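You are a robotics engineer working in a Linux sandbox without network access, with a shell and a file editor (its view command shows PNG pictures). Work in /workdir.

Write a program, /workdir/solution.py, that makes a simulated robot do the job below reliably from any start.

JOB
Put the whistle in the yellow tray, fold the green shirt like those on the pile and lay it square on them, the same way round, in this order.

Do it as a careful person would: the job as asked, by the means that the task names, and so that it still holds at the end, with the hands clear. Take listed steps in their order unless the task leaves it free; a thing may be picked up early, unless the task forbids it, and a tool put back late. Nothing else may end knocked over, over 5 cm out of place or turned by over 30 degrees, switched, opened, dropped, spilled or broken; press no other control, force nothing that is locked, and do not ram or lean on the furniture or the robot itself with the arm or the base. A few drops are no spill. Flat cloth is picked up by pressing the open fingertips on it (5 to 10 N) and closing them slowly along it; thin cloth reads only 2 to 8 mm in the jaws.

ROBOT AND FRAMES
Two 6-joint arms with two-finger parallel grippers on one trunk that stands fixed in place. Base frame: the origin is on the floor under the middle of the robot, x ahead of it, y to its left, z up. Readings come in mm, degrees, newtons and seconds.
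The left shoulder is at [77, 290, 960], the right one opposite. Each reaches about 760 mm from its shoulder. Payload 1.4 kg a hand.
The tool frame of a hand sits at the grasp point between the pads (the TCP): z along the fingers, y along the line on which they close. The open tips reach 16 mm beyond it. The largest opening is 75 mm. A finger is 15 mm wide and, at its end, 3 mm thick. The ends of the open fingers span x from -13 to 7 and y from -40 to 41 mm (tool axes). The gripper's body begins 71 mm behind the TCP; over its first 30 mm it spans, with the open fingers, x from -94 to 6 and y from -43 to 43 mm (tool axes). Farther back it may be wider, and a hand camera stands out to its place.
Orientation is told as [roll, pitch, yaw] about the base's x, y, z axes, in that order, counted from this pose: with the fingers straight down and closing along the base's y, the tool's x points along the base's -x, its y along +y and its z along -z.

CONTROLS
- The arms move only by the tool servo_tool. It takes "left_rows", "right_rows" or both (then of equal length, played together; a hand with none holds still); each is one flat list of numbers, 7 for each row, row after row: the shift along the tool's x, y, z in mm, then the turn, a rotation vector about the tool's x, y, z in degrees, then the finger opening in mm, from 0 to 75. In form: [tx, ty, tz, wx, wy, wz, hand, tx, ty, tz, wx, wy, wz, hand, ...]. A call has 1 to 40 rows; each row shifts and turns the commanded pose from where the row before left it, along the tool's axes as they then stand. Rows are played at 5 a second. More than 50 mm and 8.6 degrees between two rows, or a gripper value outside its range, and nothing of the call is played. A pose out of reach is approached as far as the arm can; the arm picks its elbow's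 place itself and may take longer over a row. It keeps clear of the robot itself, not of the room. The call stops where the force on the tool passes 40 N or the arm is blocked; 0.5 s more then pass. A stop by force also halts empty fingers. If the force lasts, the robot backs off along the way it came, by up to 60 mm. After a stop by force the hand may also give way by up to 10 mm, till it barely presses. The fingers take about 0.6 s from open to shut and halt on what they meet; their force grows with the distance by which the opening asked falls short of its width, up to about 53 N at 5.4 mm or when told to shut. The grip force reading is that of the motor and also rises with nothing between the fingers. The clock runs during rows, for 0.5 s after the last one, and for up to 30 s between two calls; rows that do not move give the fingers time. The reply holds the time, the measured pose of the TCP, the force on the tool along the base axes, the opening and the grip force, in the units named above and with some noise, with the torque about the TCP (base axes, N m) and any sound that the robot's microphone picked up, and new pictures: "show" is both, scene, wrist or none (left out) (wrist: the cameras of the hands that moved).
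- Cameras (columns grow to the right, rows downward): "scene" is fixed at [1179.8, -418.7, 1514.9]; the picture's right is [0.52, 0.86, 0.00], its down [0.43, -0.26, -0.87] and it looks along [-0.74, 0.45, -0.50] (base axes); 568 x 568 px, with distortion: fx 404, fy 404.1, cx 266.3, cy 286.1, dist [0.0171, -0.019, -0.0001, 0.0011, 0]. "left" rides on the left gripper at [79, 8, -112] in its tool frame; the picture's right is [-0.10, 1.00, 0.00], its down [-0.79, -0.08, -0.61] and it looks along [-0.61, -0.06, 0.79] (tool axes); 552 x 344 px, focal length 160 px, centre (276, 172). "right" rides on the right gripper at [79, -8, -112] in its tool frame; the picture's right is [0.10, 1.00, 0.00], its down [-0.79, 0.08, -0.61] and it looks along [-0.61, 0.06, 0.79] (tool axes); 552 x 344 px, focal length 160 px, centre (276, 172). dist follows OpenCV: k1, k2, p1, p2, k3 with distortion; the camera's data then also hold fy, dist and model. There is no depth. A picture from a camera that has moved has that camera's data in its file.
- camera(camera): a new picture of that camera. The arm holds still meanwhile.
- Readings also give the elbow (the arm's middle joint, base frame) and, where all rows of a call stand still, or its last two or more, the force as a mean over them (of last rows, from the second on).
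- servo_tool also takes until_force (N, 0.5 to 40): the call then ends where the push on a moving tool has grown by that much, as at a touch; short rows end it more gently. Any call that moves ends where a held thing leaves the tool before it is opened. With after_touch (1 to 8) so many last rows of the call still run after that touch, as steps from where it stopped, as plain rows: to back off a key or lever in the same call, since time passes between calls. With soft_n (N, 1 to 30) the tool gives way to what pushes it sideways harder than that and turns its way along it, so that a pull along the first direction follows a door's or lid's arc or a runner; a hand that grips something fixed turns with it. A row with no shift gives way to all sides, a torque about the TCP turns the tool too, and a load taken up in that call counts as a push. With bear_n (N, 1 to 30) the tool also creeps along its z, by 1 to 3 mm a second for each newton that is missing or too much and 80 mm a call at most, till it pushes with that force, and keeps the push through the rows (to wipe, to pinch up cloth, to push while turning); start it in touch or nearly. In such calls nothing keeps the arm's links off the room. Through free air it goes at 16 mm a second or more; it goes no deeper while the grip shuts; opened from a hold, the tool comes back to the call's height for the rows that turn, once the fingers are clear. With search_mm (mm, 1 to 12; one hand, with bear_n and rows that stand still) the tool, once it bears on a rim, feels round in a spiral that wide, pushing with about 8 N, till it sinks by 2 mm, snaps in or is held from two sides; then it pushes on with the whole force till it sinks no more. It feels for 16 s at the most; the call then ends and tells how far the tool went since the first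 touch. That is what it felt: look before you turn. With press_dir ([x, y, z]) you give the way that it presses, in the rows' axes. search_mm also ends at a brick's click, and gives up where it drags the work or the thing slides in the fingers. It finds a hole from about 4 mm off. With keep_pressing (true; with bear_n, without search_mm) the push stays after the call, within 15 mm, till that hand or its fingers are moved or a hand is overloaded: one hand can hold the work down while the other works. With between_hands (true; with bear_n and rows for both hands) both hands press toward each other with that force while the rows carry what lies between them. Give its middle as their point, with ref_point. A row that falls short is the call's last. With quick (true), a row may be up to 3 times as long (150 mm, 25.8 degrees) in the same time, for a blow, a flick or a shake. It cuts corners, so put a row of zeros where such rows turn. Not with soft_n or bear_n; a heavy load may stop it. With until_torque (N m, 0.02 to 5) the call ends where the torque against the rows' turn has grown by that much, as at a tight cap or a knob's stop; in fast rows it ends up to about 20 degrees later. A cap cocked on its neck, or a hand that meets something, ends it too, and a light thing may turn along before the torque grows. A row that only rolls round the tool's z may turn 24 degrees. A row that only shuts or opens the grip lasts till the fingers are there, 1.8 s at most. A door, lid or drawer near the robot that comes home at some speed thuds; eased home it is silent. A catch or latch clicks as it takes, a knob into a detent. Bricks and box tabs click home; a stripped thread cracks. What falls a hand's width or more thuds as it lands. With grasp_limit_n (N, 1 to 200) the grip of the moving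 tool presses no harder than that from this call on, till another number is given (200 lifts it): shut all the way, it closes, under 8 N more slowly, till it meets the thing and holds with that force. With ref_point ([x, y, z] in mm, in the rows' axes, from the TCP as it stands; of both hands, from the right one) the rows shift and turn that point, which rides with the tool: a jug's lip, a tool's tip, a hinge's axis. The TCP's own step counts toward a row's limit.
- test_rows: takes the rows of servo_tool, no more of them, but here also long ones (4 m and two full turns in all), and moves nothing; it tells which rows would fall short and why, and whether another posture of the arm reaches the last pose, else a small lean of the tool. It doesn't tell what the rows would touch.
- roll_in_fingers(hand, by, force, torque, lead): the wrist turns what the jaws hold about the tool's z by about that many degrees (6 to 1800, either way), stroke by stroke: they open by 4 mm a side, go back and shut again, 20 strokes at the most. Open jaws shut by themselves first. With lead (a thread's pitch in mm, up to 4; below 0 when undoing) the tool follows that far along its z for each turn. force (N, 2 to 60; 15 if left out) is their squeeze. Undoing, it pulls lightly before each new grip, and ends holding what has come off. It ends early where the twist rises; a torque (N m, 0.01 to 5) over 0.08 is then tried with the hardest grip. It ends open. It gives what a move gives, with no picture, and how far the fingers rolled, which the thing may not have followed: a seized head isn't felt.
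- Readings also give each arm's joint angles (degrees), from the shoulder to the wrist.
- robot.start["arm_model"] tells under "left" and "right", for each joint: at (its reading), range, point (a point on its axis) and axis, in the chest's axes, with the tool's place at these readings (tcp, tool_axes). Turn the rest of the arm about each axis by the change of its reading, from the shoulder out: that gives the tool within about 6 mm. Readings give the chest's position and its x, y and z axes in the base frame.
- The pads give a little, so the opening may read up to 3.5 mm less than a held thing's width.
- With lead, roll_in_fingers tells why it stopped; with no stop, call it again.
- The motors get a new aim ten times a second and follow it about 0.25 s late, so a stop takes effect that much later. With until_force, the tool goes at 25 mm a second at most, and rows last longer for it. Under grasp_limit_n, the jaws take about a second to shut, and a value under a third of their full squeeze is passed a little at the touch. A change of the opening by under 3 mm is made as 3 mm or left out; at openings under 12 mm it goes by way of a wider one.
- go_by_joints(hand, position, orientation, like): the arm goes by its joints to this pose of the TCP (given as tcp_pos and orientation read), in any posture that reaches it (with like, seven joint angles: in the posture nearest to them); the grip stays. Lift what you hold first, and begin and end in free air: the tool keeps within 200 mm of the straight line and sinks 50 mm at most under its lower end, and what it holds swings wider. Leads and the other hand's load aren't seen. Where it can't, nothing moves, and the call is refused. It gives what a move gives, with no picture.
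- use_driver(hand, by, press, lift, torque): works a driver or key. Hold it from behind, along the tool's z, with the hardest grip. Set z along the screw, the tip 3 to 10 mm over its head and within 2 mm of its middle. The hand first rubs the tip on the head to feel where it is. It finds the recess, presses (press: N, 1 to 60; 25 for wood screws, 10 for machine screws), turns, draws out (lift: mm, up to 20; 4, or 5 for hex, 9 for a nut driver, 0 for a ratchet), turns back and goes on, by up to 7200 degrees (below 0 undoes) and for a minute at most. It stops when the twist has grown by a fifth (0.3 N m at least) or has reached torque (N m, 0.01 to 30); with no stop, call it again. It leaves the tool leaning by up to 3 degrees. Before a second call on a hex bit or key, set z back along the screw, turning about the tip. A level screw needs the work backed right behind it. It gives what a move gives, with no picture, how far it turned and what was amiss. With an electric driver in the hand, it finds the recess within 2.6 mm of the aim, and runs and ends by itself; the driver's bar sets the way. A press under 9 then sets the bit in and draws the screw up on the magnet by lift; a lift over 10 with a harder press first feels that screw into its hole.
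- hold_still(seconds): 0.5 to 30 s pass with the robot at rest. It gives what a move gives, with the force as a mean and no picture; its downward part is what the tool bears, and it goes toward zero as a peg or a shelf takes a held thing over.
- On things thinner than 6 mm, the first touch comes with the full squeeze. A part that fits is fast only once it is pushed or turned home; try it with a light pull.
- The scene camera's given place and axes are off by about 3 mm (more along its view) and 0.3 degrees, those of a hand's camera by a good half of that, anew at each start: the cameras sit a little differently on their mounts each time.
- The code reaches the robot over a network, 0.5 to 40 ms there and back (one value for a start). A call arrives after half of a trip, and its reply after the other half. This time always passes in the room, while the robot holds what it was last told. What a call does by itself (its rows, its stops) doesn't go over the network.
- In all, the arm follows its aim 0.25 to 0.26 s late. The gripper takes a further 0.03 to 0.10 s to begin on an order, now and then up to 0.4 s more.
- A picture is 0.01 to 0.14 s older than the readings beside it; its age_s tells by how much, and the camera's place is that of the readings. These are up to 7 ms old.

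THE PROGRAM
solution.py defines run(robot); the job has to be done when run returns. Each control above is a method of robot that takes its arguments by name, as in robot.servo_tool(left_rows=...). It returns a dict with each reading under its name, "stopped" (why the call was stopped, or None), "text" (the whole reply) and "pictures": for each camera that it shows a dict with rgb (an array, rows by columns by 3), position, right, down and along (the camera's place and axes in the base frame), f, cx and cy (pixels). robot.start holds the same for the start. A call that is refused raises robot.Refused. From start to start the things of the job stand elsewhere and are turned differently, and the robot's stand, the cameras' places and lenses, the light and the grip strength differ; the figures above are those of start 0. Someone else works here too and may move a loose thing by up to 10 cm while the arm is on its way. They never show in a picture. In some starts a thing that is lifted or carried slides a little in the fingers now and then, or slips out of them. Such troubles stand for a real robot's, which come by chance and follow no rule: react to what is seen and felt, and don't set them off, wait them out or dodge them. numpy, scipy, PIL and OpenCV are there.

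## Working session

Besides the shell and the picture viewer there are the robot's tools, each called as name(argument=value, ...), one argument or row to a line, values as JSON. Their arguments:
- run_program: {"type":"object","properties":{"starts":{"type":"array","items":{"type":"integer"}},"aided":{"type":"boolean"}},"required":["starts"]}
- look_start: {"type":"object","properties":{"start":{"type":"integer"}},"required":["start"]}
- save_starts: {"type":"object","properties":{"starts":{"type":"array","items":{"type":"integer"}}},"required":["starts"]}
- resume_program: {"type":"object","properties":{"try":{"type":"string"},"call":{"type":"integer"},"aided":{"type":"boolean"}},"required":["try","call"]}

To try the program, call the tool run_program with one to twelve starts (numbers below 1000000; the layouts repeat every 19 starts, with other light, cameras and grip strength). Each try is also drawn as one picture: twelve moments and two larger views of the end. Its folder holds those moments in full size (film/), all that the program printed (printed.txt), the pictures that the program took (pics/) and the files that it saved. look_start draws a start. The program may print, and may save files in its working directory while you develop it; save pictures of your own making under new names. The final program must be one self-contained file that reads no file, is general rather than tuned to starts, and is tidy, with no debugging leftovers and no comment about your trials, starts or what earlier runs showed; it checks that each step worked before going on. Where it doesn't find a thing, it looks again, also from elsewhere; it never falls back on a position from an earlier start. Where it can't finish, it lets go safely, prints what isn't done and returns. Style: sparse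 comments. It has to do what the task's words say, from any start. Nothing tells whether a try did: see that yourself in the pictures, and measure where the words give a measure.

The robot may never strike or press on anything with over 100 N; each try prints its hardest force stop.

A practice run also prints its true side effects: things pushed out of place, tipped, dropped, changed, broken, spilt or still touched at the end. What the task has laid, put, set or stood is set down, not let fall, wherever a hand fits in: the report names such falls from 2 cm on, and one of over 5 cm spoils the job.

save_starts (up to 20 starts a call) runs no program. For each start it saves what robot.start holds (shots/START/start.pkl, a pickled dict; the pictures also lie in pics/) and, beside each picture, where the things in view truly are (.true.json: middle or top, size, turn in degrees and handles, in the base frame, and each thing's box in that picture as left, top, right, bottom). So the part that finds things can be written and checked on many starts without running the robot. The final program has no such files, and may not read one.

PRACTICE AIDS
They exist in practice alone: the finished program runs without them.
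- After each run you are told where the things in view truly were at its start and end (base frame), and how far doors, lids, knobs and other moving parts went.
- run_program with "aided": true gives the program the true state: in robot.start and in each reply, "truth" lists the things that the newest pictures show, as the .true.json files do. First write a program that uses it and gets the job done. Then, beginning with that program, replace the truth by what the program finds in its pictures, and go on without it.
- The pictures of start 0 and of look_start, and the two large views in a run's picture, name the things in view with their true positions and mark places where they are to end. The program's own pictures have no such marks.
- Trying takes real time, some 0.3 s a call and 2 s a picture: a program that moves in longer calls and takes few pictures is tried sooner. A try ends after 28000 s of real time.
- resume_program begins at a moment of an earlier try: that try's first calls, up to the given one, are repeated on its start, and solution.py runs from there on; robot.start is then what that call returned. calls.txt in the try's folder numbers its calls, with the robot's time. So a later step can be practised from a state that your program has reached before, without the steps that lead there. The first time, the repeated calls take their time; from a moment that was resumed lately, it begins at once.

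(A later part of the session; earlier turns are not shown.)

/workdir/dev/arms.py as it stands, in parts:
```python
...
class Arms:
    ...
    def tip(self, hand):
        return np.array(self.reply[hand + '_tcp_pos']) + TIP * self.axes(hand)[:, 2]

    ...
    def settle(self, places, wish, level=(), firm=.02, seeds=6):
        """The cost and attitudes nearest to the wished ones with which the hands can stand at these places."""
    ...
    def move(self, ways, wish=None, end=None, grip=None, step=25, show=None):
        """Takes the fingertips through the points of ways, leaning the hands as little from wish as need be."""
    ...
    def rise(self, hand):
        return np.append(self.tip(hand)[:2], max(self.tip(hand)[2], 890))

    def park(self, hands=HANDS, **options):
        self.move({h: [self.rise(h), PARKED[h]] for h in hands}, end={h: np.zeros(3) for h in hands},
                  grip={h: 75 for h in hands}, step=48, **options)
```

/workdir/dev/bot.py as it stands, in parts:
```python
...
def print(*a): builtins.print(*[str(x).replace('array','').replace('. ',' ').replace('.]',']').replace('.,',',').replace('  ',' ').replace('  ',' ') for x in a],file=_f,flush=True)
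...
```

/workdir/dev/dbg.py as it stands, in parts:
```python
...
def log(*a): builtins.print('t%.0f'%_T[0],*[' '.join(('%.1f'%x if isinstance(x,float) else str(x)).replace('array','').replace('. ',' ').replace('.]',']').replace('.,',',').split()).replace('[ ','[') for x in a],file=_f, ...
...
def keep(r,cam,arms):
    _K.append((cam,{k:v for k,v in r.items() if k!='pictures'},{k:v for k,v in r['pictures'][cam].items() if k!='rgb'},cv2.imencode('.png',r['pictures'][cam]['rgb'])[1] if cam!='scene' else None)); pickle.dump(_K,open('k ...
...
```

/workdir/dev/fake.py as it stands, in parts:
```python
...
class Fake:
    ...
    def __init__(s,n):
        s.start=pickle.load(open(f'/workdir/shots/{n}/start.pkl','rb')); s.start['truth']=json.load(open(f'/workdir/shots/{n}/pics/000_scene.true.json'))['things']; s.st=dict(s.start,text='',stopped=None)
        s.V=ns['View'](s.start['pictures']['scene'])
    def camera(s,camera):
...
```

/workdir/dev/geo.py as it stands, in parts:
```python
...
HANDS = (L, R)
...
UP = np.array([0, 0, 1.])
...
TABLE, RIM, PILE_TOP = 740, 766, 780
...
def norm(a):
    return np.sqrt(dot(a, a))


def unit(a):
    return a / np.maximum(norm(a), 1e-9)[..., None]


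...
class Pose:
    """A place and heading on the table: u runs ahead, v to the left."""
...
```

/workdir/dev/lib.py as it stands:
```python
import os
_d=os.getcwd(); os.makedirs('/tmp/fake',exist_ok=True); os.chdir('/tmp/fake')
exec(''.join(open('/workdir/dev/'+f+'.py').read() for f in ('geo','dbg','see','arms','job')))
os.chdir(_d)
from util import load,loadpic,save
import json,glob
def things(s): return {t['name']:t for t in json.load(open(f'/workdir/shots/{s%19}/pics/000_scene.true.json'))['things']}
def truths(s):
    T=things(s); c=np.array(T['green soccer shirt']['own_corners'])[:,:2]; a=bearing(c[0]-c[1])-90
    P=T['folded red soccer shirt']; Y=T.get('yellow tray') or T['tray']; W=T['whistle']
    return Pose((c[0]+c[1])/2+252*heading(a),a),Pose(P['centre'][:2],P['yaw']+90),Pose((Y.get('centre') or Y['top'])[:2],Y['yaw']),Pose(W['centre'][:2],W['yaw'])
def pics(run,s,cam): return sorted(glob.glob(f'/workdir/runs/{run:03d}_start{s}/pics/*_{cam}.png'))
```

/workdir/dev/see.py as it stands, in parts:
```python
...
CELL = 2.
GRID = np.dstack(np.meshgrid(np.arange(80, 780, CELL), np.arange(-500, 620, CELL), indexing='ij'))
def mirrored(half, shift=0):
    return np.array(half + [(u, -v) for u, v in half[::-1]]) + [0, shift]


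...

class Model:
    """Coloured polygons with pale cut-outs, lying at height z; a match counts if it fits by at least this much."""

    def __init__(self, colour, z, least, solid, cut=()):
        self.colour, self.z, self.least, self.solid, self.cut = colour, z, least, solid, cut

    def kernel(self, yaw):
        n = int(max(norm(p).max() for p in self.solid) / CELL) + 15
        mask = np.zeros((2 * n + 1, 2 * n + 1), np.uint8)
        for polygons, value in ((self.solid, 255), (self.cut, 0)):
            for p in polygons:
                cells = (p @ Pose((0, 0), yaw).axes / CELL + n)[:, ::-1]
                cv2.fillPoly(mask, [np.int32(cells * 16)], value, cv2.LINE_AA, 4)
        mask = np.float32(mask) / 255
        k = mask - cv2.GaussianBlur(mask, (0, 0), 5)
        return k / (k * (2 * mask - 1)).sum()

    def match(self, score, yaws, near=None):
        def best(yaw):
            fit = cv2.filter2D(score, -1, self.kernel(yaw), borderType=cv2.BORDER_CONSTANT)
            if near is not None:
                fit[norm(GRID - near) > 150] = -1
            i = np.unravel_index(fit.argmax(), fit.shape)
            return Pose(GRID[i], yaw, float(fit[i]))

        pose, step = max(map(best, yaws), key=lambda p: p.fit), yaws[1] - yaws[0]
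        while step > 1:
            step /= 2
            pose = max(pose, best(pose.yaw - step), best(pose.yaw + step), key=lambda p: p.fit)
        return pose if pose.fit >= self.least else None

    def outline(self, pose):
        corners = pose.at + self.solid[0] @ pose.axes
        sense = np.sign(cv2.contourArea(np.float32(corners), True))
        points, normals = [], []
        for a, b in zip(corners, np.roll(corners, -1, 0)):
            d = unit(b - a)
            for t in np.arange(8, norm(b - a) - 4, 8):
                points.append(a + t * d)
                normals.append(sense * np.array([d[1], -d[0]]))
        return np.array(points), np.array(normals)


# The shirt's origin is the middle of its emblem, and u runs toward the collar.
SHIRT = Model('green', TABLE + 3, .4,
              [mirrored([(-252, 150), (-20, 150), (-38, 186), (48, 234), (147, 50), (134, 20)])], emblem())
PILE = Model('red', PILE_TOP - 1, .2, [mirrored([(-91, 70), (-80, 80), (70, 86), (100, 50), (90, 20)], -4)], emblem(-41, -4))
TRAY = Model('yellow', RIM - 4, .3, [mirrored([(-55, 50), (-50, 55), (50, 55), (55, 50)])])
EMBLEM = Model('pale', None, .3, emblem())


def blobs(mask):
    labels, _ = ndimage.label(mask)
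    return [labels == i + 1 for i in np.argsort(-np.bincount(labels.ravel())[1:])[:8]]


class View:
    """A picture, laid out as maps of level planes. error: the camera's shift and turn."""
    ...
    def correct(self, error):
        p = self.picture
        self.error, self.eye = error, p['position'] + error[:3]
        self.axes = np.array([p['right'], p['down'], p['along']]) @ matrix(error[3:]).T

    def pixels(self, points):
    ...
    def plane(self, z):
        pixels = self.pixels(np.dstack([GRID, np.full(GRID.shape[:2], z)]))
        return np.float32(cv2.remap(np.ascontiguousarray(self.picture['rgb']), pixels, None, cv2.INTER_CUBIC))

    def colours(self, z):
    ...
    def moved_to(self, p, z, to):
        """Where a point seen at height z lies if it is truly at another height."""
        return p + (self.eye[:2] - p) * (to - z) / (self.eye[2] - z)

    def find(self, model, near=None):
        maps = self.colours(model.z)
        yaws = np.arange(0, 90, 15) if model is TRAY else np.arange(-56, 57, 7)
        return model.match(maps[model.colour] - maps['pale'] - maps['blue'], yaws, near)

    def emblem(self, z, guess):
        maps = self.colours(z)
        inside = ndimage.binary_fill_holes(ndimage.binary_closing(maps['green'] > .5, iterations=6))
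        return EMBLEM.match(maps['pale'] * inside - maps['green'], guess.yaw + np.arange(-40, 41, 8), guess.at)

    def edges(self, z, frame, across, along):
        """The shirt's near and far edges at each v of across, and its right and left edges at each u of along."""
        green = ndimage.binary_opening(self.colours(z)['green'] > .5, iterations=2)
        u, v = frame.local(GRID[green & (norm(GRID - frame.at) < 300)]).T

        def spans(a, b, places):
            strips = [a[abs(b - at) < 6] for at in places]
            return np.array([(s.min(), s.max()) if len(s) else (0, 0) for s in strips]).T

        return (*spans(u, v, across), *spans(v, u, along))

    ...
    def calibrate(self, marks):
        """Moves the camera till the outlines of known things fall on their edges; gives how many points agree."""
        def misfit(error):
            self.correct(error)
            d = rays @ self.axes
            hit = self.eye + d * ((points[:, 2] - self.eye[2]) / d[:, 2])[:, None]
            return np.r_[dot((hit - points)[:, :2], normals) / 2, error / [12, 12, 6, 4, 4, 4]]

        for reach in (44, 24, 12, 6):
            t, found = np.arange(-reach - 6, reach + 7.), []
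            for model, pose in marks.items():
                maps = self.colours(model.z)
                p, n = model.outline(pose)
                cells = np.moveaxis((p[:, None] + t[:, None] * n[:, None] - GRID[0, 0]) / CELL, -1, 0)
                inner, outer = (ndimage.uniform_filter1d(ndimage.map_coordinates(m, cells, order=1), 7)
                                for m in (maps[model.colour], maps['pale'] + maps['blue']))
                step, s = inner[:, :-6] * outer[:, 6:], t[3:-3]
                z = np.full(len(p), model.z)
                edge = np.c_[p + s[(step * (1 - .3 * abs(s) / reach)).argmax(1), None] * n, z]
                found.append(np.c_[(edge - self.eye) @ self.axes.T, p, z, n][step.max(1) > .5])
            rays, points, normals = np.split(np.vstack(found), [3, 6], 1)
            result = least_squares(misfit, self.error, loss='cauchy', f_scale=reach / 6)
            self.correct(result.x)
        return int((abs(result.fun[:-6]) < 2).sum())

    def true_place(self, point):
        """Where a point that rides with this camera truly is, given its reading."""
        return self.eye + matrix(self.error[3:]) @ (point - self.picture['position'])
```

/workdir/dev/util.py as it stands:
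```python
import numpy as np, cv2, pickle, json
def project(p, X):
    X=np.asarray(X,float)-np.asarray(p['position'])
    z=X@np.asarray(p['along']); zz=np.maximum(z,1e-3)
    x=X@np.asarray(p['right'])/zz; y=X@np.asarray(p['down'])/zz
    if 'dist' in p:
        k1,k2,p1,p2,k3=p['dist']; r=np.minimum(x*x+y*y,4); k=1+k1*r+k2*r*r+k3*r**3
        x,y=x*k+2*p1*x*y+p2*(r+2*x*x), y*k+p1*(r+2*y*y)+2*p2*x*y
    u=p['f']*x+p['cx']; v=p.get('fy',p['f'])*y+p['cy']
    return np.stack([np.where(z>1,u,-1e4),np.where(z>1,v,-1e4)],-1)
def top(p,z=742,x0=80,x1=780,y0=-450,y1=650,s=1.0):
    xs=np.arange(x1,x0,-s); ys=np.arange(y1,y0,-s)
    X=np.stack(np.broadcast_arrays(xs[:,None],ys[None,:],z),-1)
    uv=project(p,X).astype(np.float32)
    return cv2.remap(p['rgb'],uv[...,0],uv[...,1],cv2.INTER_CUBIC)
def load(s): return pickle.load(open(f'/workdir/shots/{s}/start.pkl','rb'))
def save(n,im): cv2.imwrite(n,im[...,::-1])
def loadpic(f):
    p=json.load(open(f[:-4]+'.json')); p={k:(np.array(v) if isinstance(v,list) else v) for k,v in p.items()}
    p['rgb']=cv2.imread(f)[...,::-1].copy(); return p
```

View /workdir/dev/t.png

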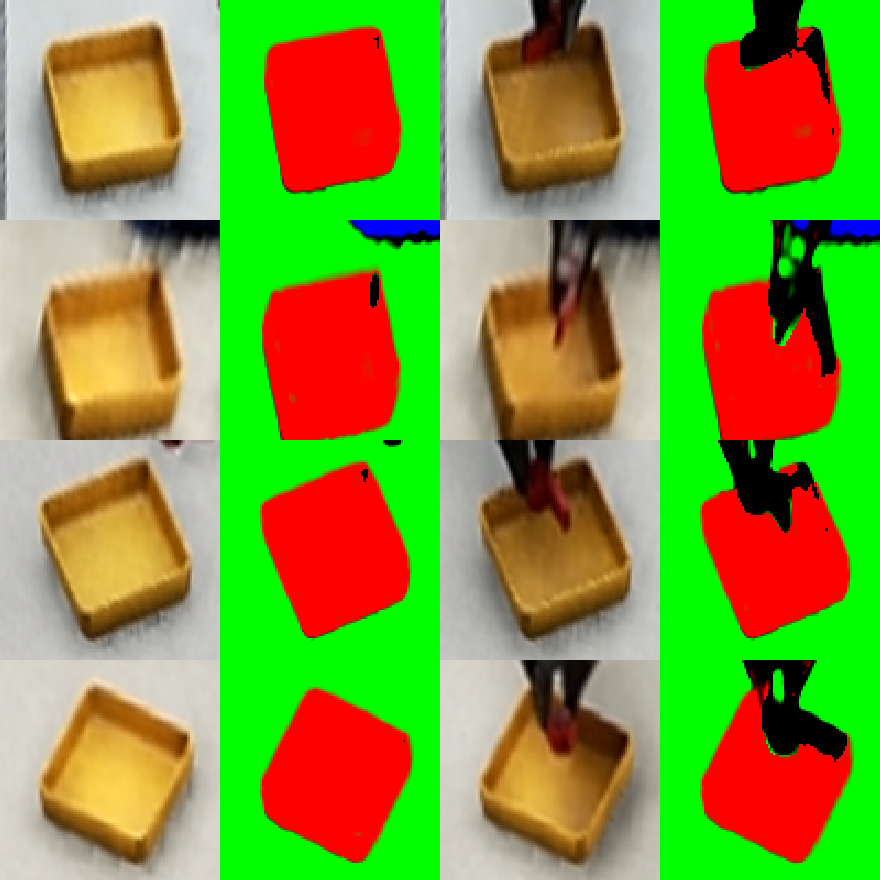

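```bash
cd /workdir/dev; python - <<'E'
s=open('see.py').read()
a=s.index("class Model:"); b=s.index("def blobs")
s=s[:a]+'''class Model:
    """A coloured outline with pale cut-outs at height z, and sides of this depth; least is the poorest fit that counts."""

    def __init__(self, colour, z, depth, least, solid, cut=()):
        self.colour, self.z, self.depth, self.least, self.solid, self.cut = colour, z, depth, least, solid, cut

    def kernel(self, yaw, foot):
        n = int((max(norm(p).max() for p in self.solid) + norm(foot)) / CELL) + 15
        mask, axes = np.zeros((2 * n + 1, 2 * n + 1), np.uint8), Pose((0, 0), yaw).axes
        solid = [p @ axes + t * foot for p in self.solid for t in np.linspace(0, 1, 1 + self.depth // 3)]
        for polygons, value in ((solid, 255), ([p @ axes for p in self.cut], 0)):
            for p in polygons:
                cv2.fillPoly(mask, [np.int32((p / CELL + n)[:, ::-1] * 16)], value, cv2.LINE_AA, 4)
        mask = np.float32(mask) / 255
        k = mask - cv2.GaussianBlur(mask, (0, 0), 5)
        return k / (k * (2 * mask - 1)).sum()

    def match(self, score, yaws, near=None, foot=np.zeros(2)):
        """foot: how far the thing's foot appears shifted against its top."""
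        def best(yaw):
            fit = cv2.filter2D(score, -1, self.kernel(yaw, foot), borderType=cv2.BORDER_CONSTANT)
            if near is not None:
                fit[norm(GRID - near) > 150] = -1
            i = np.unravel_index(fit.argmax(), fit.shape)
            return Pose(GRID[i], yaw, float(fit[i]))

        pose, step = max(map(best, yaws), key=lambda p: p.fit), yaws[1] - yaws[0]
        while step > 1:
            step /= 2
            pose = max(pose, best(pose.yaw - step), best(pose.yaw + step), key=lambda p: p.fit)
        return pose

    def outline(self, pose, eye):
        """Points of the silhouette as seen from the eye, and their outward normals."""
        corners = pose.at + self.solid[0] @ pose.axes
        sense = np.sign(cv2.contourArea(np.float32(corners), True))
        points, normals = [], []
        for a, b in zip(corners, np.roll(corners, -1, 0)):
            d = unit(b - a)
            normal = sense * np.array([d[1], -d[0]])
            for t in np.arange(8, norm(b - a) - 4, 8):
                points.append([*a + t * d, self.z - self.depth * (normal @ (eye[:2] - a) > 0)])
                normals.append(normal)
        return np.array(points), np.array(normals)


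# The shirt's origin is the middle of its emblem, and u runs toward the collar.
SHIRT = Model('green', TABLE + 3, 0, .4,
              [mirrored([(-252, 150), (-20, 150), (-38, 186), (48, 234), (147, 50), (134, 20)])], emblem())
PILE = Model('red', PILE_TOP, 12, .2,
             [mirrored([(-91, 70), (-80, 80), (70, 86), (100, 50), (90, 20)], -4)], emblem(-41, -4))
TRAY = Model('yellow', RIM, 26, .35, [mirrored([(-55, 48), (-48, 55), (48, 55), (55, 48)])])
EMBLEM = Model('pale', None, 0, .3, emblem())


'''+s[b:]
a=s.index("    def find(self"); b=s.index("    def edges(self")
s=s[:a]+'''    def find(self, model, near=None):
        maps = self.colours(model.z)
        score = maps[model.colour] - maps['pale'] - maps['blue']
        pose = model.match(score, np.arange(0, 90, 15) if model is TRAY else np.arange(-56, 57, 7), near)
        if model.depth:
            foot = self.moved_to(pose.at, model.z - model.depth, model.z) - pose.at
            pose = model.match(score, pose.yaw + np.arange(-8, 9, 4), pose.at, foot)
        return pose if pose.fit > model.least else None

    def emblem(self, z, guess):
        maps = self.colours(z)
        inside = ndimage.binary_fill_holes(ndimage.binary_closing(maps['green'] > .5, iterations=6))
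        pose = EMBLEM.match(maps['pale'] * inside - maps['green'], guess.yaw + np.arange(-40, 41, 8), guess.at)
        return pose if pose.fit > EMBLEM.least else None

'''+s[b:]
s=s.replace('''                p, n = model.outline(pose)
''','''                true, n = model.outline(pose, self.eye)
                p = self.moved_to(true[:, :2], true[:, 2:], model.z)
''').replace('''                z = np.full(len(p), model.z)
                edge = np.c_[p + s[(step * (1 - .3 * abs(s) / reach)).argmax(1), None] * n, z]
                found.append(np.c_[(edge - self.eye) @ self.axes.T, p, z, n][step.max(1) > .5])
''','''                edge = np.c_[p + s[(step * (1 - .3 * abs(s) / reach)).argmax(1), None] * n, np.full(len(p), model.z)]
                found.append(np.c_[(edge - self.eye) @ self.axes.T, true, n][step.max(1) > .5])
''')
open('see.py','w').write(s)
E
cat > /tmp/a.py <<'E'
exec(open('lib.py').read())
import pickle
out=[]
for s in list(range(19))+[20,22,23,25,26,28,30,31,32,33,34,36]:
    sh,p,t,w=truths(s); pic=pickle.load(open(f'/workdir/shots/{s}/start.pkl','rb'))['pictures']['scene'] if s<19 else loadpic(pics(13,s,'scene')[1])
    v=View(pic); a,b,c=v.find(SHIRT),v.find(PILE),v.find(TRAY)
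    d=pic['position']-[*p.at,780]; tn=d[2]/norm(d[:2]); e=unit(d[:2])
    r1=(b.at-p.at)-(a.at-sh.at); r2=(c.at-t.at)-(a.at-sh.at)
    out.append([*r1,r1@e*tn,*r2,r2@e*tn,b.yaw-p.yaw,100*b.fit,100*a.fit,100*c.fit])
    if abs(np.array(out[-1][:6])).max()>7: print(s,np.array(out[-1]))
out=np.array(out); print(out.mean(0).round(1).tolist(),out.std(0).round(1).tolist(),out.min(0))
E
python - < /tmp/a.py
```

```text
1 [ 2.  2.  1. -9. -4. -5.  0. 48. 67. 54.]
4 [ -3.  -1.  -4.  -5.   2. -11.   0.  65.  71.  60.]
5 [  2.   5.  -1.  -7.  10. -11.  -0.  49.  70.  58.]
7 [-0. -2.  1. -3.  3. -8.  0. 62. 73. 59.]
9 [-0.  1. -1. -6.  4. -9. -0. 62. 67. 57.]
13 [ 1.  9.  3.  4. -1.  2.  0. 36. 57. 44.]
15 [  1.   2.  -0.  -5.   5. -11.  -0.  62.  74.  59.]
18 [ 1.  7. -2. -8.  9. -8. -1. 46. 71. 55.]
22 [  1.   4.   0. -10.  -0.  -8.   0.  53.  71.  55.]
23 [ 9.  9.  9. 13.  8. 11.  5. 42. 65. 44.]
25 [ 5.  1.  3. -7. -4. -5. -0. 56. 74. 55.]
30 [ 3.  4.  2. -8.  4. -9. -2. 59. 74. 57.]
31 [ 3. -1.  3. -3.  7. -6.  1. 51. 77. 58.]
33 [ 6.  0.  2. -9.  4. -5. -4. 44. 67. 50.]
36 [ 2.  5. -2. -6.  9. -9. -2. 51. 75. 57.]
[2.2, 1.5, 1.5, -3.2, 1.8, -3.8, -0.2, 53.1, 71.1, 56.1] [2.4, 3.4, 2.3, 4.8, 4.2, 4.9, 1.6, 7.4, 4.8, 4.5] [ -3.  -6.  -4. -10.  -6. -11.  -4.  36.  57.  44.]
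```

```bash
cd /workdir/dev; cat > /tmp/b.py <<'E'
exec(open('lib.py').read())
import pickle
V=[]
for s in list(range(19))+[20,22,25,26,30,33,36]:
    pic=pickle.load(open(f'/workdir/shots/{s}/start.pkl','rb'))['pictures']['scene'] if s<19 else loadpic(pics(13,s,'scene')[1])
    v=View(pic); V.append((s,v,truths(s),v.find(SHIRT)))
ims=[]
for s,v,(sh,p,t,w),a in V[:12]:
    c=v.find(TRAY); im=np.uint8(v.plane(766)); i,j=((c.at-GRID[0,0])/CELL).astype(int); im=cv2.resize(im[i-50:i+50,j-50:j+50],None,fx=3,fy=3,interpolation=cv2.INTER_CUBIC)
    P,n=TRAY.outline(c,v.eye); q=v.moved_to(P[:,:2],P[:,2:],766)
    for x in q: cv2.circle(im,tuple(int(k) for k in (((x-GRID[i-50,j-50])/CELL+.5)*3)[::-1]),1,(0,0,255),-1)
    ims.append(im)
save('t.png',np.vstack([np.hstack(ims[i:i+4]) for i in (0,4,8)]))
E
python - < /tmp/b.py
```

```text
(no output)
```

View /workdir/dev/t.png

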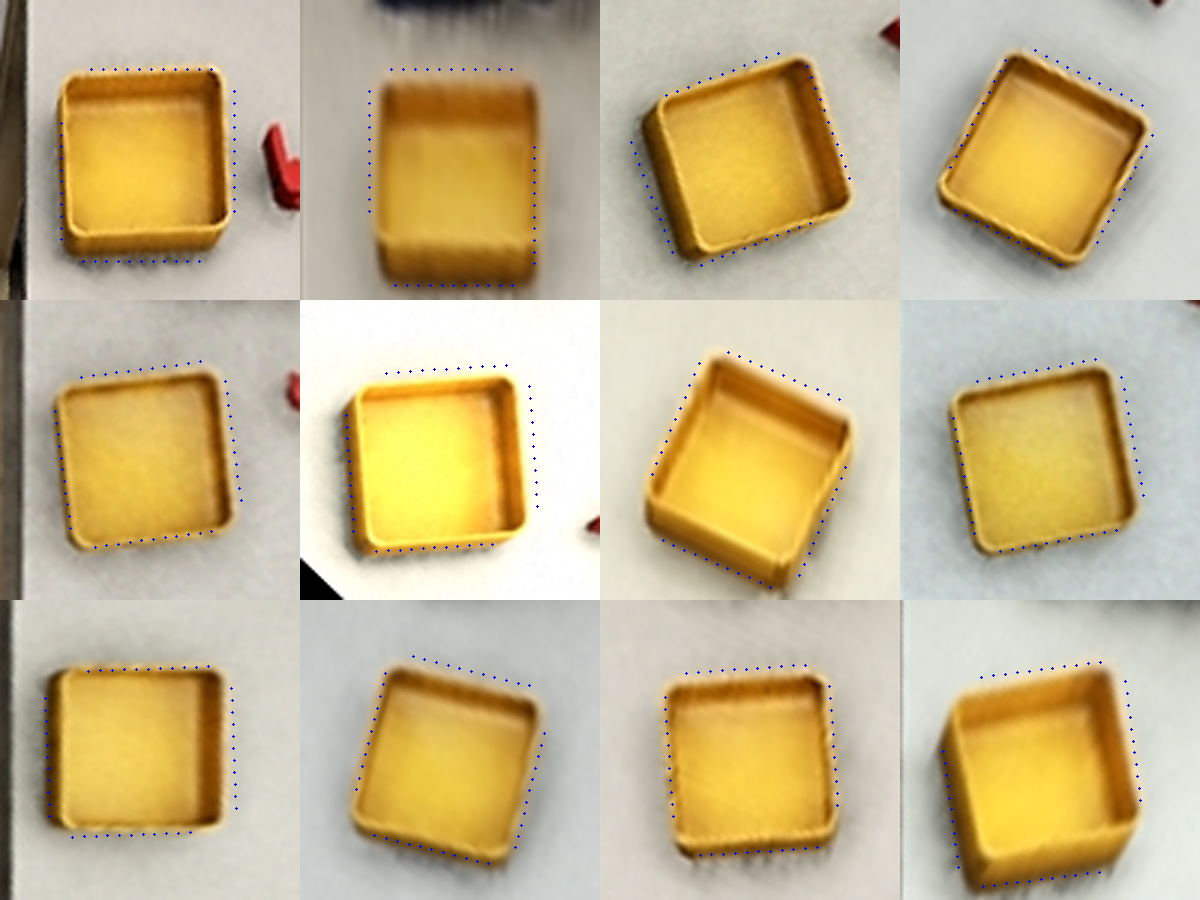

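```bash
cd /workdir/dev; python - <<'E'
s=open('see.py').read()
s=s.replace('''    """A coloured outline with pale cut-outs at height z, and sides of this depth; least is the poorest fit that counts."""

    def __init__(self, colour, z, depth, least, solid, cut=()):
        self.colour, self.z, self.depth, self.least, self.solid, self.cut = colour, z, depth, least, solid, cut
''','''    """A coloured outline with pale cut-outs at height z; its sides narrow by taper over their depth."""

    def __init__(self, colour, z, least_fit, solid, cut=(), depth=0, taper=0):
        self.colour, self.z, self.least_fit = colour, z, least_fit
        self.solid, self.cut, self.depth, self.taper = solid, cut, depth, taper
''')
s=s.replace("solid = [p @ axes + t * foot for p","solid = [(1 - t * self.taper) * p @ axes + t * foot for p")
s=s.replace('''                points.append([*a + t * d, self.z - self.depth * (normal @ (eye[:2] - a) > 0)])
''','''                top = a + t * d
                foot = top + self.taper * (pose.at - top)
                outer = normal @ (foot - top + (eye[:2] - foot) * self.depth / (eye[2] - self.z + self.depth)) > 0
                points.append([*foot, self.z - self.depth] if outer else [*top, self.z])
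''')
a=s.index("SHIRT = Model"); b=s.index("def blobs")
s=s[:a]+'''SHIRT = Model('green', TABLE + 3, .4,
              [mirrored([(-252, 150), (-20, 150), (-38, 186), (48, 234), (147, 50), (134, 20)])], emblem())
PILE = Model('red', PILE_TOP - 1, .2,
             [mirrored([(-91, 70), (-80, 80), (70, 86), (100, 50), (90, 20)], -4)], emblem(-41, -4), depth=12)
TRAY = Model('yellow', RIM, .35, [mirrored([(-54, 47), (-47, 54), (47, 54), (54, 47)])], depth=26, taper=.17)
EMBLEM = Model('pale', None, .3, emblem())


'''+s[b:]
s=s.replace("model.least ","model.least_fit ").replace("EMBLEM.least ","EMBLEM.least_fit ")
open('see.py','w').write(s)
E
python - < /tmp/a.py; cat > /tmp/c.py <<'E'
exec(open('lib.py').read())
import pickle
ims=[]
for s in [20,22,23,25,26,28,30,31,32,33,34,36]:
    sh,p,t,w=truths(s); true={SHIRT:sh,PILE:p,TRAY:t}
    sc=View(loadpic(pics(13,s,'scene')[1])); m={k:sc.find(k) for k in true}
    K=pickle.load(open(f'/workdir/runs/013_start{s}/keep.pkl','rb')); o=[];offs=[]
    for h in HANDS:
        pic=loadpic(pics(13,s,h)[1]); r=next(k[1] for k in K if k[0]==h); A=Arms(type('R',(),{'start':r}))
        v=View(pic); n=v.calibrate(true); e=v.true_place(A.tip(h))-A.tip(h)
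        v2=View(pic); n2=v2.calibrate(m); offs.append(A.tip(h)-v2.true_place(A.tip(h)))
        o+=[h[0],n,e,v.error[3:],n2,v2.error[3:]]
    print(s,*o,'map',m[SHIRT].at+np.mean(offs,0)[:2]-sh.at,m[PILE].at+np.mean(offs,0)[:2]-p.at)
E
python - < /tmp/c.py
```

```text
3 [ 3. -0.  4.  6. -2.  9.  0. 62. 70. 90.]
5 [ 0.  7. -4.  1.  2. -0. -0. 49. 70. 95.]
11 [ 1. -4.  1.  6. -8.  5. -2. 50. 71. 90.]
13 [-1.  7.  2.  0. -3. -1.  0. 35. 57. 77.]
16 [ 4. -1.  3.  8. -0.  6. -0. 56. 77. 92.]
17 [ 6.  5.  4.  8.  1.  5.  2. 50. 73. 87.]
18 [-1.  7. -3.  2. -1.  1. -1. 46. 71. 92.]
23 [ 9.  9.  9.  7.  6.  6.  5. 42. 65. 73.]
26 [ 2. -2.  1.  9. -5.  5. -2. 48. 69. 91.]
[1.1, 1.8, 0.5, 3.9, -1.4, 3.8, -0.3, 53.4, 71.1, 88.9] [2.4, 3.2, 2.8, 2.4, 2.7, 2.2, 1.6, 7.6, 4.8, 5.0] [-3. -4. -6.  0. -8. -1. -4. 35. 57. 73.]Traceback (most recent call last):
  File "<stdin>", line 9, in <module>
  File "<string>", line 389, in __init__
  File "<string>", line 394, in width
KeyError: 'left_gripper_width'
```

```bash
cd /workdir/dev; sed -i "s/A=Arms(type('R',(),{'start':r}))/A=Arms.__new__(Arms); A.reply=r/" /tmp/c.py; python - < /tmp/c.py 2>&1 | tail -20; python - <<'E'
import pickle
K=pickle.load(open('/workdir/runs/013_start20/keep.pkl','rb')); print([ (k[0],list(k[1])) for k in K[:3]])
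E
```

```text
Traceback (most recent call last):
  File "<stdin>", line 10, in <module>
  File "<string>", line 400, in tip
KeyError: 'left_tcp_pos'
[('scene', ['stopped', 'text', 'taken', 'truth']), ('left', ['stopped', 'text', 'taken', 'truth']), ('right', ['stopped', 'text', 'taken', 'truth'])]
```

```bash
cd /workdir/dev; cat >> lib.py <<'E'
def tool_of(pic,h):
    g=1 if h==L else -1; C=np.array([[-.1*g,.995,0],[-.79,-.08*g,-.61],[-.61,-.06*g,.79]]); U,_,Vt=np.linalg.svd(np.array([pic['right'],pic['down'],pic['along']]).T@C); M=U@Vt
    return pic['position']+M@[-79,-8*g,128],M
E
cat > /tmp/c.py <<'E'
exec(open('lib.py').read())
import pickle
ims=[]
for s in [20,22,23,25,26,28,30,31,32,33,34,36]:
    sh,p,t,w=truths(s); true={SHIRT:sh,PILE:p,TRAY:t}
    sc=View(loadpic(pics(13,s,'scene')[1])); m={k:sc.find(k) for k in true}
    o=[];offs=[]
    for h in HANDS:
        pic=loadpic(pics(13,s,h)[1]); tip=tool_of(pic,h)[0]
        v=View(pic); n=v.calibrate(true); e=v.true_place(tip)-tip
        v2=View(pic); n2=v2.calibrate(m); offs.append(tip-v2.true_place(tip))
        o+=[h[0],n,e,v.error[3:],n2,v2.error[3:]]
        if s in (23,28,22,36):
            im=np.ascontiguousarray(pic['rgb'])
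            for k,q in m.items():
                for x in v2.pixels(k.outline(q,v2.eye)[0]): cv2.circle(im,(int(x[0]+.5),int(x[1]+.5)),1,(255,0,255),-1)
            ims.append(im)
    print(s,*o,'map',m[SHIRT].at+np.mean(offs,0)[:2]-sh.at,m[PILE].at+np.mean(offs,0)[:2]-p.at)
save('t.png',np.vstack([np.hstack(ims[i:i+2]) for i in (0,2,4,6)]))
E
python - < /tmp/c.py
```

```text
20 l 151 [3. 3. 2.] [-0. -0.  3.] 140 [-0.  0.  3.] r 242 [9. 5. 4.] [ 0. -0.  3.] 206 [-0. -0.  3.] map [-8. -5.] [-8. -4.]
22 l 184 [ 0. -3.  9.] [-1. -2. -2.] 177 [-1. -2. -2.] r 206 [ 11. -10.   1.] [-2.  5.  5.] 203 [-2.  6.  5.] map [-7.  3.] [-7.  9.]
23 l 150 [ 5. -4.  5.] [ 0. -3.  1.] 140 [ 1. -2.  2.] r 187 [ 1. 13. 13.] [ 3. -4.  1.] 120 [-1. -2.  2.] map [-14. -18.] [-5. -9.]
25 l 169 [2. 7. 4.] [ 3.  3. -3.] 167 [ 3.  3. -2.] r 210 [ 6. -2.  6.] [-1.  1.  2.] 211 [-1.  1.  3.] map [-6. -4.] [-4. -3.]
26 l 163 [ 0. 12. -5.] [1. 4. 1.] 139 [0. 4. 1.] r 193 [ 7. -5.  1.] [-1.  5.  2.] 173 [-1.  5.  2.] map [-4. -4.] [-2. -6.]
28 l 156 [ 6.  6. -2.] [4. 3. 0.] 155 [4. 3. 1.] r 197 [ 10. -31.  -8.] [-5.  6.  1.] 190 [-6.  5.  1.] map [-5. 10.] [-5. 13.]
30 l 162 [6. 6. 3.] [-1.  1. -0.] 160 [-1.  2. -0.] r 179 [ 10. -12.   3.] [-4. -0.  2.] 169 [-5.  1.  1.] map [-13.   1.] [-10.   5.]
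31 l 200 [2. 2. 4.] [1. 1. 2.] 195 [1. 1. 2.] r 172 [ 2. -6.  3.] [-0.  1. -1.] 170 [-1.  1. -1.] map [-4.  2.] [-1.  1.]
32 l 186 [ 1. -3.  7.] [ 1. -1.  1.] 181 [ 1. -1.  1.] r 196 [2. 4. 7.] [ 1. -2. -0.] 172 [ 1. -2. -0.] map [-2. -1.] [-1.  0.]
33 l 169 [ 4. -1.  4.] [ 2. -0. -3.] 157 [ 2. -0. -3.] r 193 [ 4. -3.  6.] [-1. -1.  1.] 173 [-1. -0.  1.] map [-7.  2.] [-4.  2.]
34 l 163 [-1.  4.  1.] [-1.  2.  3.] 144 [-2.  2.  3.] r 203 [ 1. -2.  9.] [ 1. -0.  0.] 175 [ 0. -0.  0.] map [-0. -3.] [ 1. -3.]
36 l 168 [ 2. -1.  3.] [-2. -0.  3.] 167 [-2. -1.  3.] r 165 [10. -5.  4.] [-5.  4.  0.] 145 [-6.  5.  0.] map [-6. -2.] [-6.  3.]
```

View /workdir/dev/t.png

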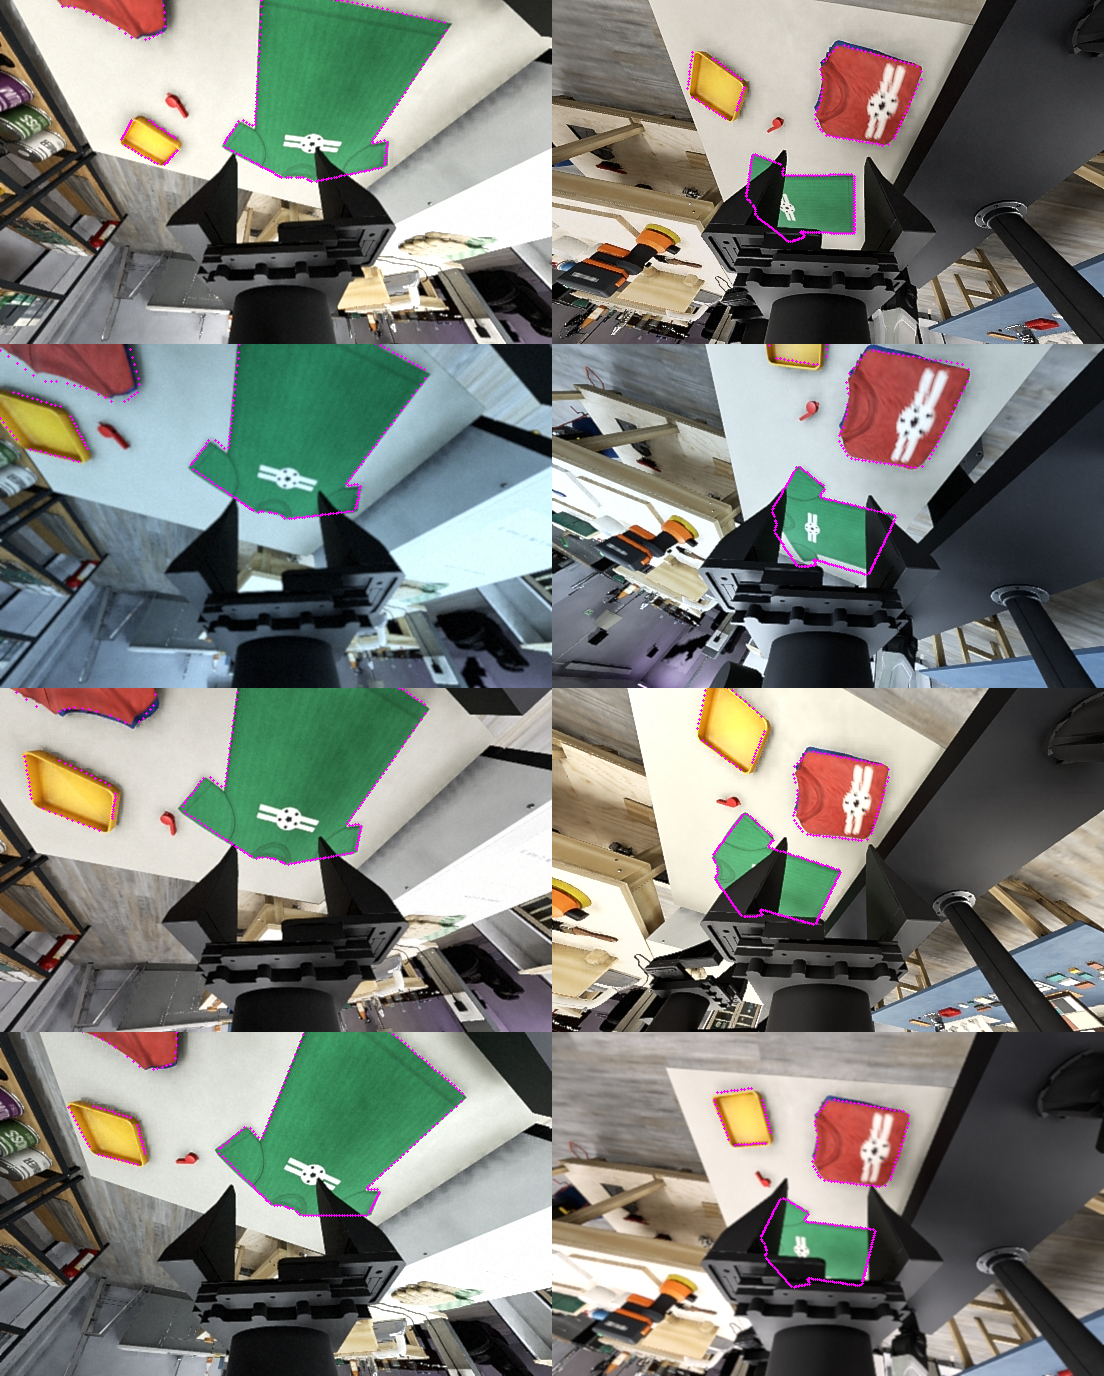

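```bash
cd /workdir/dev; cat > e9.py <<'E'
def run(robot):
    A=Arms(robot); A.park(); v=View(robot.camera(camera='scene')['pictures']['scene']); pile=v.find(PILE); sh=v.find(SHIRT); A.heaps=[(pile.at,120,PILE_TOP)]
    out=[]
    y=sh.at[1]
    P={R:[(pile(0,0,1010),(0,-12,90)),((400,y-130,900),(10,0,88)),((300,y-40,900),(10,-10,50)),((400,y-130,930),(10,0,-75)),(pile(-70,60,950),(0,-30,30)),((480,-150,920),(0,-15,0)),((330,-100,1000),(0,0,45)),((400,-250,960),(0,0,70)),(pile(0,0,1010),(0,-12,90))],
       L:[((360,y-50,965),(0,0,30)),((400,y+130,900),(0,0,-88)),((385,y+20,900),(-11,20,28)),((330,y-50,950),(0,0,0)),(pile(50,90,950),(-35,0,0)),((330,y,1000),(0,0,-45)),((420,y-60,930),(0,0,-90)),((360,y-50,965),(0,0,30))]}
    for h in HANDS:
        for tip,att in P[h]:
            tip=np.array(tip,float); end=A.settle({h:tip},{h:np.array(att,float)})[1]
            try: A.move({h:[A.rise(h),tip+20*UP,tip]},end=end,step=45)
            except Trouble as e: log(e); continue
            r=robot.camera(camera=h); out.append((h,{k:x for k,x in A.reply.items() if k!='pictures'},r['pictures'][h]))
        A.park()
    pickle.dump((out,robot.start['arm_model']),open('poses.pkl','wb'))
E
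cat geo.py dbg.py see.py arms.py e9.py > ../solution.py; cd /workdir; sed -n 1,5p dev/e9.py >/dev/null; python - <<'E'
import pickle
s=pickle.load(open('/workdir/shots/0/start.pkl','rb')); print(s['arm_model']['right'])
E
```

```text
{'at': [-33.59, 24.83, 0.0, 80.5, 74.28, 90.43, -33.42], 'range': [[-148.0, 173.0], [-88.0, 118.0], [0.0, 0.0], [2.0, 175.0], [-88.0, 88.0], [2.0, 178.0], [-118.0, 118.0]], 'point': [[60.0, -300.0, -40.9], [76.7, -311.0, 0.0], [76.7, -311.0, 0.0], [169.0, -372.4, 239.6], [379.1, -511.9, 232.7], [412.4, -534.0, 159.0], [379.5, -512.5, 123.4]], 'axis': [[0.0, 0.0, 1.0], [0.5532, 0.8331, 0.0], [0.0, 0.0, 0.0], [0.5532, 0.8331, 0.0], [0.5532, 0.8331, 0.0], [-0.833, 0.5532, -0.0069], [0.0015, -0.0101, -0.9999]], 'slides': [False, False, False, False, False, False, False], 'tcp': [335.7, -513.7, -7.7], 'tool_axes': [[-1.0, 0.0029, -0.0016], [0.0029, 0.9999, -0.0101], [0.0015, -0.0101, -0.9999]]}
```

run_program(
  starts=[28,23,22,30,26,36],
  aided=true,
)

```text
start 28: the program ran to its end; ended at 62 s after 38 calls; force stops 0; side effects: none; picture: runs/014_start28/film.png
truly, at the start (base frame, mm): whistle middle [534.0, 32.0, 749.0], turned 8.0 degrees; tray top [529.0, -114.0, 744.0], turned -104.0 degrees; green soccer shirt middle [384.0, 276.0, 742.0], its own corners (two of the hem, then the upper outer ends) [[167.0, 409.0, 742.0], [192.0, 109.0, 742.0], [504.0, 56.0, 743.0], [465.0, 514.0, 743.0]], the middle of its top edge [563.0, 292.0, 742.0], 100% lying open; folded red soccer shirt middle [291.0, -79.0, 770.0], turned -73.0 degrees; folded blue soccer shirt middle [299.0, -79.0, 750.0], turned -75.0 degrees; yellow tray middle [529.0, -114.0, 753.0], turned -104.0 degrees
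truly, at the end (base frame, mm): whistle middle [534.0, 32.0, 749.0], turned 8.0 degrees; tray top [529.0, -114.0, 744.0], turned -104.0 degrees; green soccer shirt middle [384.0, 276.0, 742.0], its own corners (two of the hem, then the upper outer ends) [[167.0, 409.0, 742.0], [192.0, 109.0, 742.0], [504.0, 56.0, 743.0], [465.0, 514.0, 743.0]], the middle of its top edge [563.0, 292.0, 742.0], 100% lying open; folded red soccer shirt middle [291.0, -79.0, 770.0], turned -73.0 degrees; folded blue soccer shirt middle [299.0, -79.0, 750.0], turned -75.0 degrees; bar drawing middle [310.0, 830.0, 876.0], its own corners [[188.0, 957.0, 876.0], [217.0, 680.0, 877.0], [432.0, 703.0, 876.0], [403.0, 980.0, 876.0]], 100% lying open; yellow tray middle [529.0, -114.0, 753.0], turned -104.0 degrees; bar unit top drawer middle [332.0, 830.0, 793.0], slid to 0.0 (shut 0.0, open 420.0)
truly, parts that move: bar unit top drawer slides from 0 (shut) to 420 (open) mm: 0 at the start, 0 to 0 on the way, 0 at the end

start 23: the program ran to its end; ended at 62 s after 38 calls; force stops 0; side effects: none; picture: runs/014_start23/film.png
truly, at the start (base frame, mm): whistle middle [529.0, -203.0, 749.0], turned 38.0 degrees; tray top [568.0, -321.0, 744.0], turned -84.0 degrees; green soccer shirt middle [422.0, 163.0, 742.0], its own corners (two of the hem, then the upper outer ends) [[199.0, 285.0, 742.0], [239.0, -14.0, 742.0], [552.0, -52.0, 743.0], [491.0, 404.0, 743.0]], the middle of its top edge [600.0, 186.0, 742.0], 100% lying open; folded red soccer shirt middle [354.0, -232.0, 770.0], turned -86.0 degrees; folded blue soccer shirt middle [361.0, -237.0, 750.0], turned -88.0 degrees; yellow tray middle [568.0, -321.0, 753.0], turned -84.0 degrees
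truly, at the end (base frame, mm): whistle middle [529.0, -203.0, 749.0], turned 38.0 degrees; tray top [568.0, -321.0, 744.0], turned -84.0 degrees; green soccer shirt middle [422.0, 163.0, 742.0], its own corners (two of the hem, then the upper outer ends) [[199.0, 285.0, 742.0], [239.0, -14.0, 742.0], [552.0, -52.0, 743.0], [491.0, 404.0, 743.0]], the middle of its top edge [600.0, 186.0, 742.0], 100% lying open; bar drawing middle [360.0, 680.0, 876.0], its own corners [[238.0, 807.0, 876.0], [267.0, 530.0, 877.0], [482.0, 553.0, 876.0], [453.0, 830.0, 876.0]], 100% lying open; folded red soccer shirt middle [354.0, -232.0, 770.0], turned -86.0 degrees; folded blue soccer shirt middle [361.0, -237.0, 750.0], turned -88.0 degrees; bar unit top drawer middle [382.0, 680.0, 793.0], slid to 0.0 (shut 0.0, open 420.0); yellow tray middle [568.0, -321.0, 753.0], turned -84.0 degrees; bar unit second drawer middle [379.0, 680.0, 653.0], slid to 0.0 (shut 0.0, open 420.0); work gloves middle [626.0, 678.0, 889.0], turned -82.0 degrees
truly, parts that move: bar unit top drawer slides from 0 (shut) to 420 (open) mm: 0 at the start, 0 to 0 on the way, 0 at the end; bar unit second drawer slides from 0 (shut) to 420 (open) mm: 0 at the start, 0 to 0 on the way, 0 at the end

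start 22: the program ran to its end; ended at 64 s after 38 calls; force stops 0; side effects: none; picture: runs/014_start22/film.png
truly, at the start (base frame, mm): whistle middle [494.0, -65.0, 749.0], turned 34.0 degrees; tray top [623.0, -126.0, 744.0], turned -118.0 degrees; green soccer shirt middle [423.0, 250.0, 742.0], its own corners (two of the hem, then the upper outer ends) [[187.0, 345.0, 742.0], [262.0, 53.0, 742.0], [578.0, 52.0, 743.0], [463.0, 498.0, 743.0]], the middle of its top edge [597.0, 295.0, 742.0], 100% lying open; folded red soccer shirt middle [292.0, -154.0, 770.0], turned -91.0 degrees; folded blue soccer shirt middle [298.0, -161.0, 750.0], turned -93.0 degrees
truly, at the end (base frame, mm): whistle middle [494.0, -65.0, 749.0], turned 34.0 degrees; tray top [623.0, -126.0, 744.0], turned -118.0 degrees; green soccer shirt middle [423.0, 250.0, 742.0], its own corners (two of the hem, then the upper outer ends) [[187.0, 345.0, 742.0], [262.0, 53.0, 742.0], [578.0, 52.0, 743.0], [463.0, 498.0, 743.0]], the middle of its top edge [597.0, 295.0, 742.0], 100% lying open; folded red soccer shirt middle [292.0, -154.0, 770.0], turned -91.0 degrees; folded blue soccer shirt middle [298.0, -161.0, 750.0], turned -93.0 degrees; bar drawing middle [310.0, 780.0, 876.0], its own corners [[188.0, 907.0, 876.0], [217.0, 630.0, 877.0], [432.0, 653.0, 876.0], [403.0, 930.0, 876.0]], 100% lying open; bar unit top drawer middle [332.0, 780.0, 793.0], slid to 0.0 (shut 0.0, open 420.0)
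truly, parts that move: bar unit top drawer slides from 0 (shut) to 420 (open) mm: 0 at the start, 0 to 0 on the way, 0 at the end

start 30: the program ran to its end; ended at 62 s after 38 calls; force stops 0; side effects: none; picture: runs/014_start30/film.png
truly, at the start (base frame, mm): whistle middle [589.0, 6.0, 749.0], turned -17.0 degrees; tray top [538.0, -165.0, 744.0], turned -78.0 degrees; green soccer shirt middle [399.0, 286.0, 742.0], its own corners (two of the hem, then the upper outer ends) [[186.0, 426.0, 742.0], [202.0, 125.0, 742.0], [512.0, 62.0, 743.0], [488.0, 521.0, 743.0]], the middle of its top edge [579.0, 296.0, 742.0], 100% lying open; folded red soccer shirt middle [297.0, -85.0, 770.0], turned -94.0 degrees; folded blue soccer shirt middle [302.0, -92.0, 750.0], turned -96.0 degrees; yellow tray middle [538.0, -165.0, 753.0], turned -78.0 degrees
truly, at the end (base frame, mm): whistle middle [589.0, 6.0, 749.0], turned -17.0 degrees; tray top [538.0, -165.0, 744.0], turned -78.0 degrees; green soccer shirt middle [399.0, 286.0, 742.0], its own corners (two of the hem, then the upper outer ends) [[186.0, 426.0, 742.0], [202.0, 125.0, 742.0], [512.0, 62.0, 743.0], [488.0, 521.0, 743.0]], the middle of its top edge [579.0, 296.0, 742.0], 100% lying open; folded red soccer shirt middle [297.0, -85.0, 770.0], turned -94.0 degrees; folded blue soccer shirt middle [302.0, -92.0, 750.0], turned -96.0 degrees; bar drawing middle [310.0, 830.0, 876.0], its own corners [[188.0, 957.0, 876.0], [217.0, 680.0, 877.0], [432.0, 703.0, 876.0], [403.0, 980.0, 876.0]], 100% lying open; yellow tray middle [538.0, -165.0, 753.0], turned -78.0 degrees; bar unit top drawer middle [332.0, 830.0, 793.0], slid to 0.0 (shut 0.0, open 420.0)
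truly, parts that move: bar unit top drawer slides from 0 (shut) to 420 (open) mm: 0 at the start, 0 to 0 on the way, 0 at the end

start 26: the program ran to its end; ended at 64 s after 38 calls; force stops 0; side effects: none; picture: runs/014_start26/film.png
truly, at the start (base frame, mm): whistle middle [488.0, -174.0, 749.0], turned -104.0 degrees; tray top [604.0, -303.0, 744.0], turned -79.0 degrees; green soccer shirt middle [434.0, 131.0, 742.0], its own corners (two of the hem, then the upper outer ends) [[221.0, 271.0, 742.0], [237.0, -30.0, 742.0], [547.0, -93.0, 743.0], [523.0, 366.0, 743.0]], the middle of its top edge [614.0, 141.0, 742.0], 100% lying open; folded red soccer shirt middle [311.0, -252.0, 770.0], turned -86.0 degrees; folded blue soccer shirt middle [318.0, -257.0, 750.0], turned -88.0 degrees; yellow tray middle [604.0, -303.0, 753.0], turned -79.0 degrees
truly, at the end (base frame, mm): whistle middle [488.0, -174.0, 749.0], turned -104.0 degrees; tray top [604.0, -303.0, 744.0], turned -79.0 degrees; green soccer shirt middle [434.0, 131.0, 742.0], its own corners (two of the hem, then the upper outer ends) [[221.0, 271.0, 742.0], [237.0, -30.0, 742.0], [547.0, -93.0, 743.0], [523.0, 366.0, 743.0]], the middle of its top edge [614.0, 141.0, 742.0], 100% lying open; folded red soccer shirt middle [311.0, -252.0, 770.0], turned -86.0 degrees; folded blue soccer shirt middle [318.0, -257.0, 750.0], turned -88.0 degrees; bar drawing middle [310.0, 680.0, 876.0], its own corners [[188.0, 807.0, 876.0], [217.0, 530.0, 877.0], [432.0, 553.0, 876.0], [403.0, 830.0, 876.0]], 100% lying open; bar unit top drawer middle [332.0, 680.0, 793.0], slid to 0.0 (shut 0.0, open 420.0); yellow tray middle [604.0, -303.0, 753.0], turned -79.0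 degrees; work gloves middle [576.0, 678.0, 889.0], turned -82.0 degrees; bar unit second drawer middle [329.0, 680.0, 653.0], slid to 0.0 (shut 0.0, open 420.0)
truly, parts that move: bar unit top drawer slides from 0 (shut) to 420 (open) mm: 0 at the start, 0 to 0 on the way, 0 at the end; bar unit second drawer slides from 0 (shut) to 420 (open) mm: 0 at the start, 0 to 0 on the way, 0 at the end

start 36: the program ran to its end; ended at 63 s after 38 calls; force stops 0; side effects: none; picture: runs/014_start36/film.png
truly, at the start (base frame, mm): whistle middle [543.0, -62.0, 749.0], turned -63.0 degrees; tray top [563.0, -209.0, 744.0], turned -81.0 degrees; green soccer shirt middle [394.0, 225.0, 742.0], its own corners (two of the hem, then the upper outer ends) [[183.0, 368.0, 742.0], [195.0, 67.0, 742.0], [503.0, -1.0, 743.0], [486.0, 459.0, 743.0]], the middle of its top edge [574.0, 232.0, 742.0], 100% lying open; folded red soccer shirt middle [301.0, -177.0, 770.0], turned -91.0 degrees; folded blue soccer shirt middle [307.0, -183.0, 750.0], turned -93.0 degrees; yellow tray middle [563.0, -209.0, 753.0], turned -81.0 degrees
truly, at the end (base frame, mm): whistle middle [543.0, -62.0, 749.0], turned -63.0 degrees; tray top [563.0, -209.0, 744.0], turned -81.0 degrees; green soccer shirt middle [394.0, 225.0, 742.0], its own corners (two of the hem, then the upper outer ends) [[183.0, 368.0, 742.0], [195.0, 67.0, 742.0], [503.0, -1.0, 743.0], [486.0, 459.0, 743.0]], the middle of its top edge [574.0, 232.0, 742.0], 100% lying open; folded red soccer shirt middle [301.0, -177.0, 770.0], turned -91.0 degrees; folded blue soccer shirt middle [307.0, -183.0, 750.0], turned -93.0 degrees; bar drawing middle [310.0, 780.0, 876.0], its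 own corners [[188.0, 907.0, 876.0], [217.0, 630.0, 877.0], [432.0, 653.0, 876.0], [403.0, 930.0, 876.0]], 100% lying open; bar unit top drawer middle [332.0, 780.0, 793.0], slid to 0.0 (shut 0.0, open 420.0); yellow tray middle [563.0, -209.0, 753.0], turned -81.0 degrees
truly, parts that move: bar unit top drawer slides from 0 (shut) to 420 (open) mm: 0 at the start, 0 to 0 on the way, 0 at the end
```

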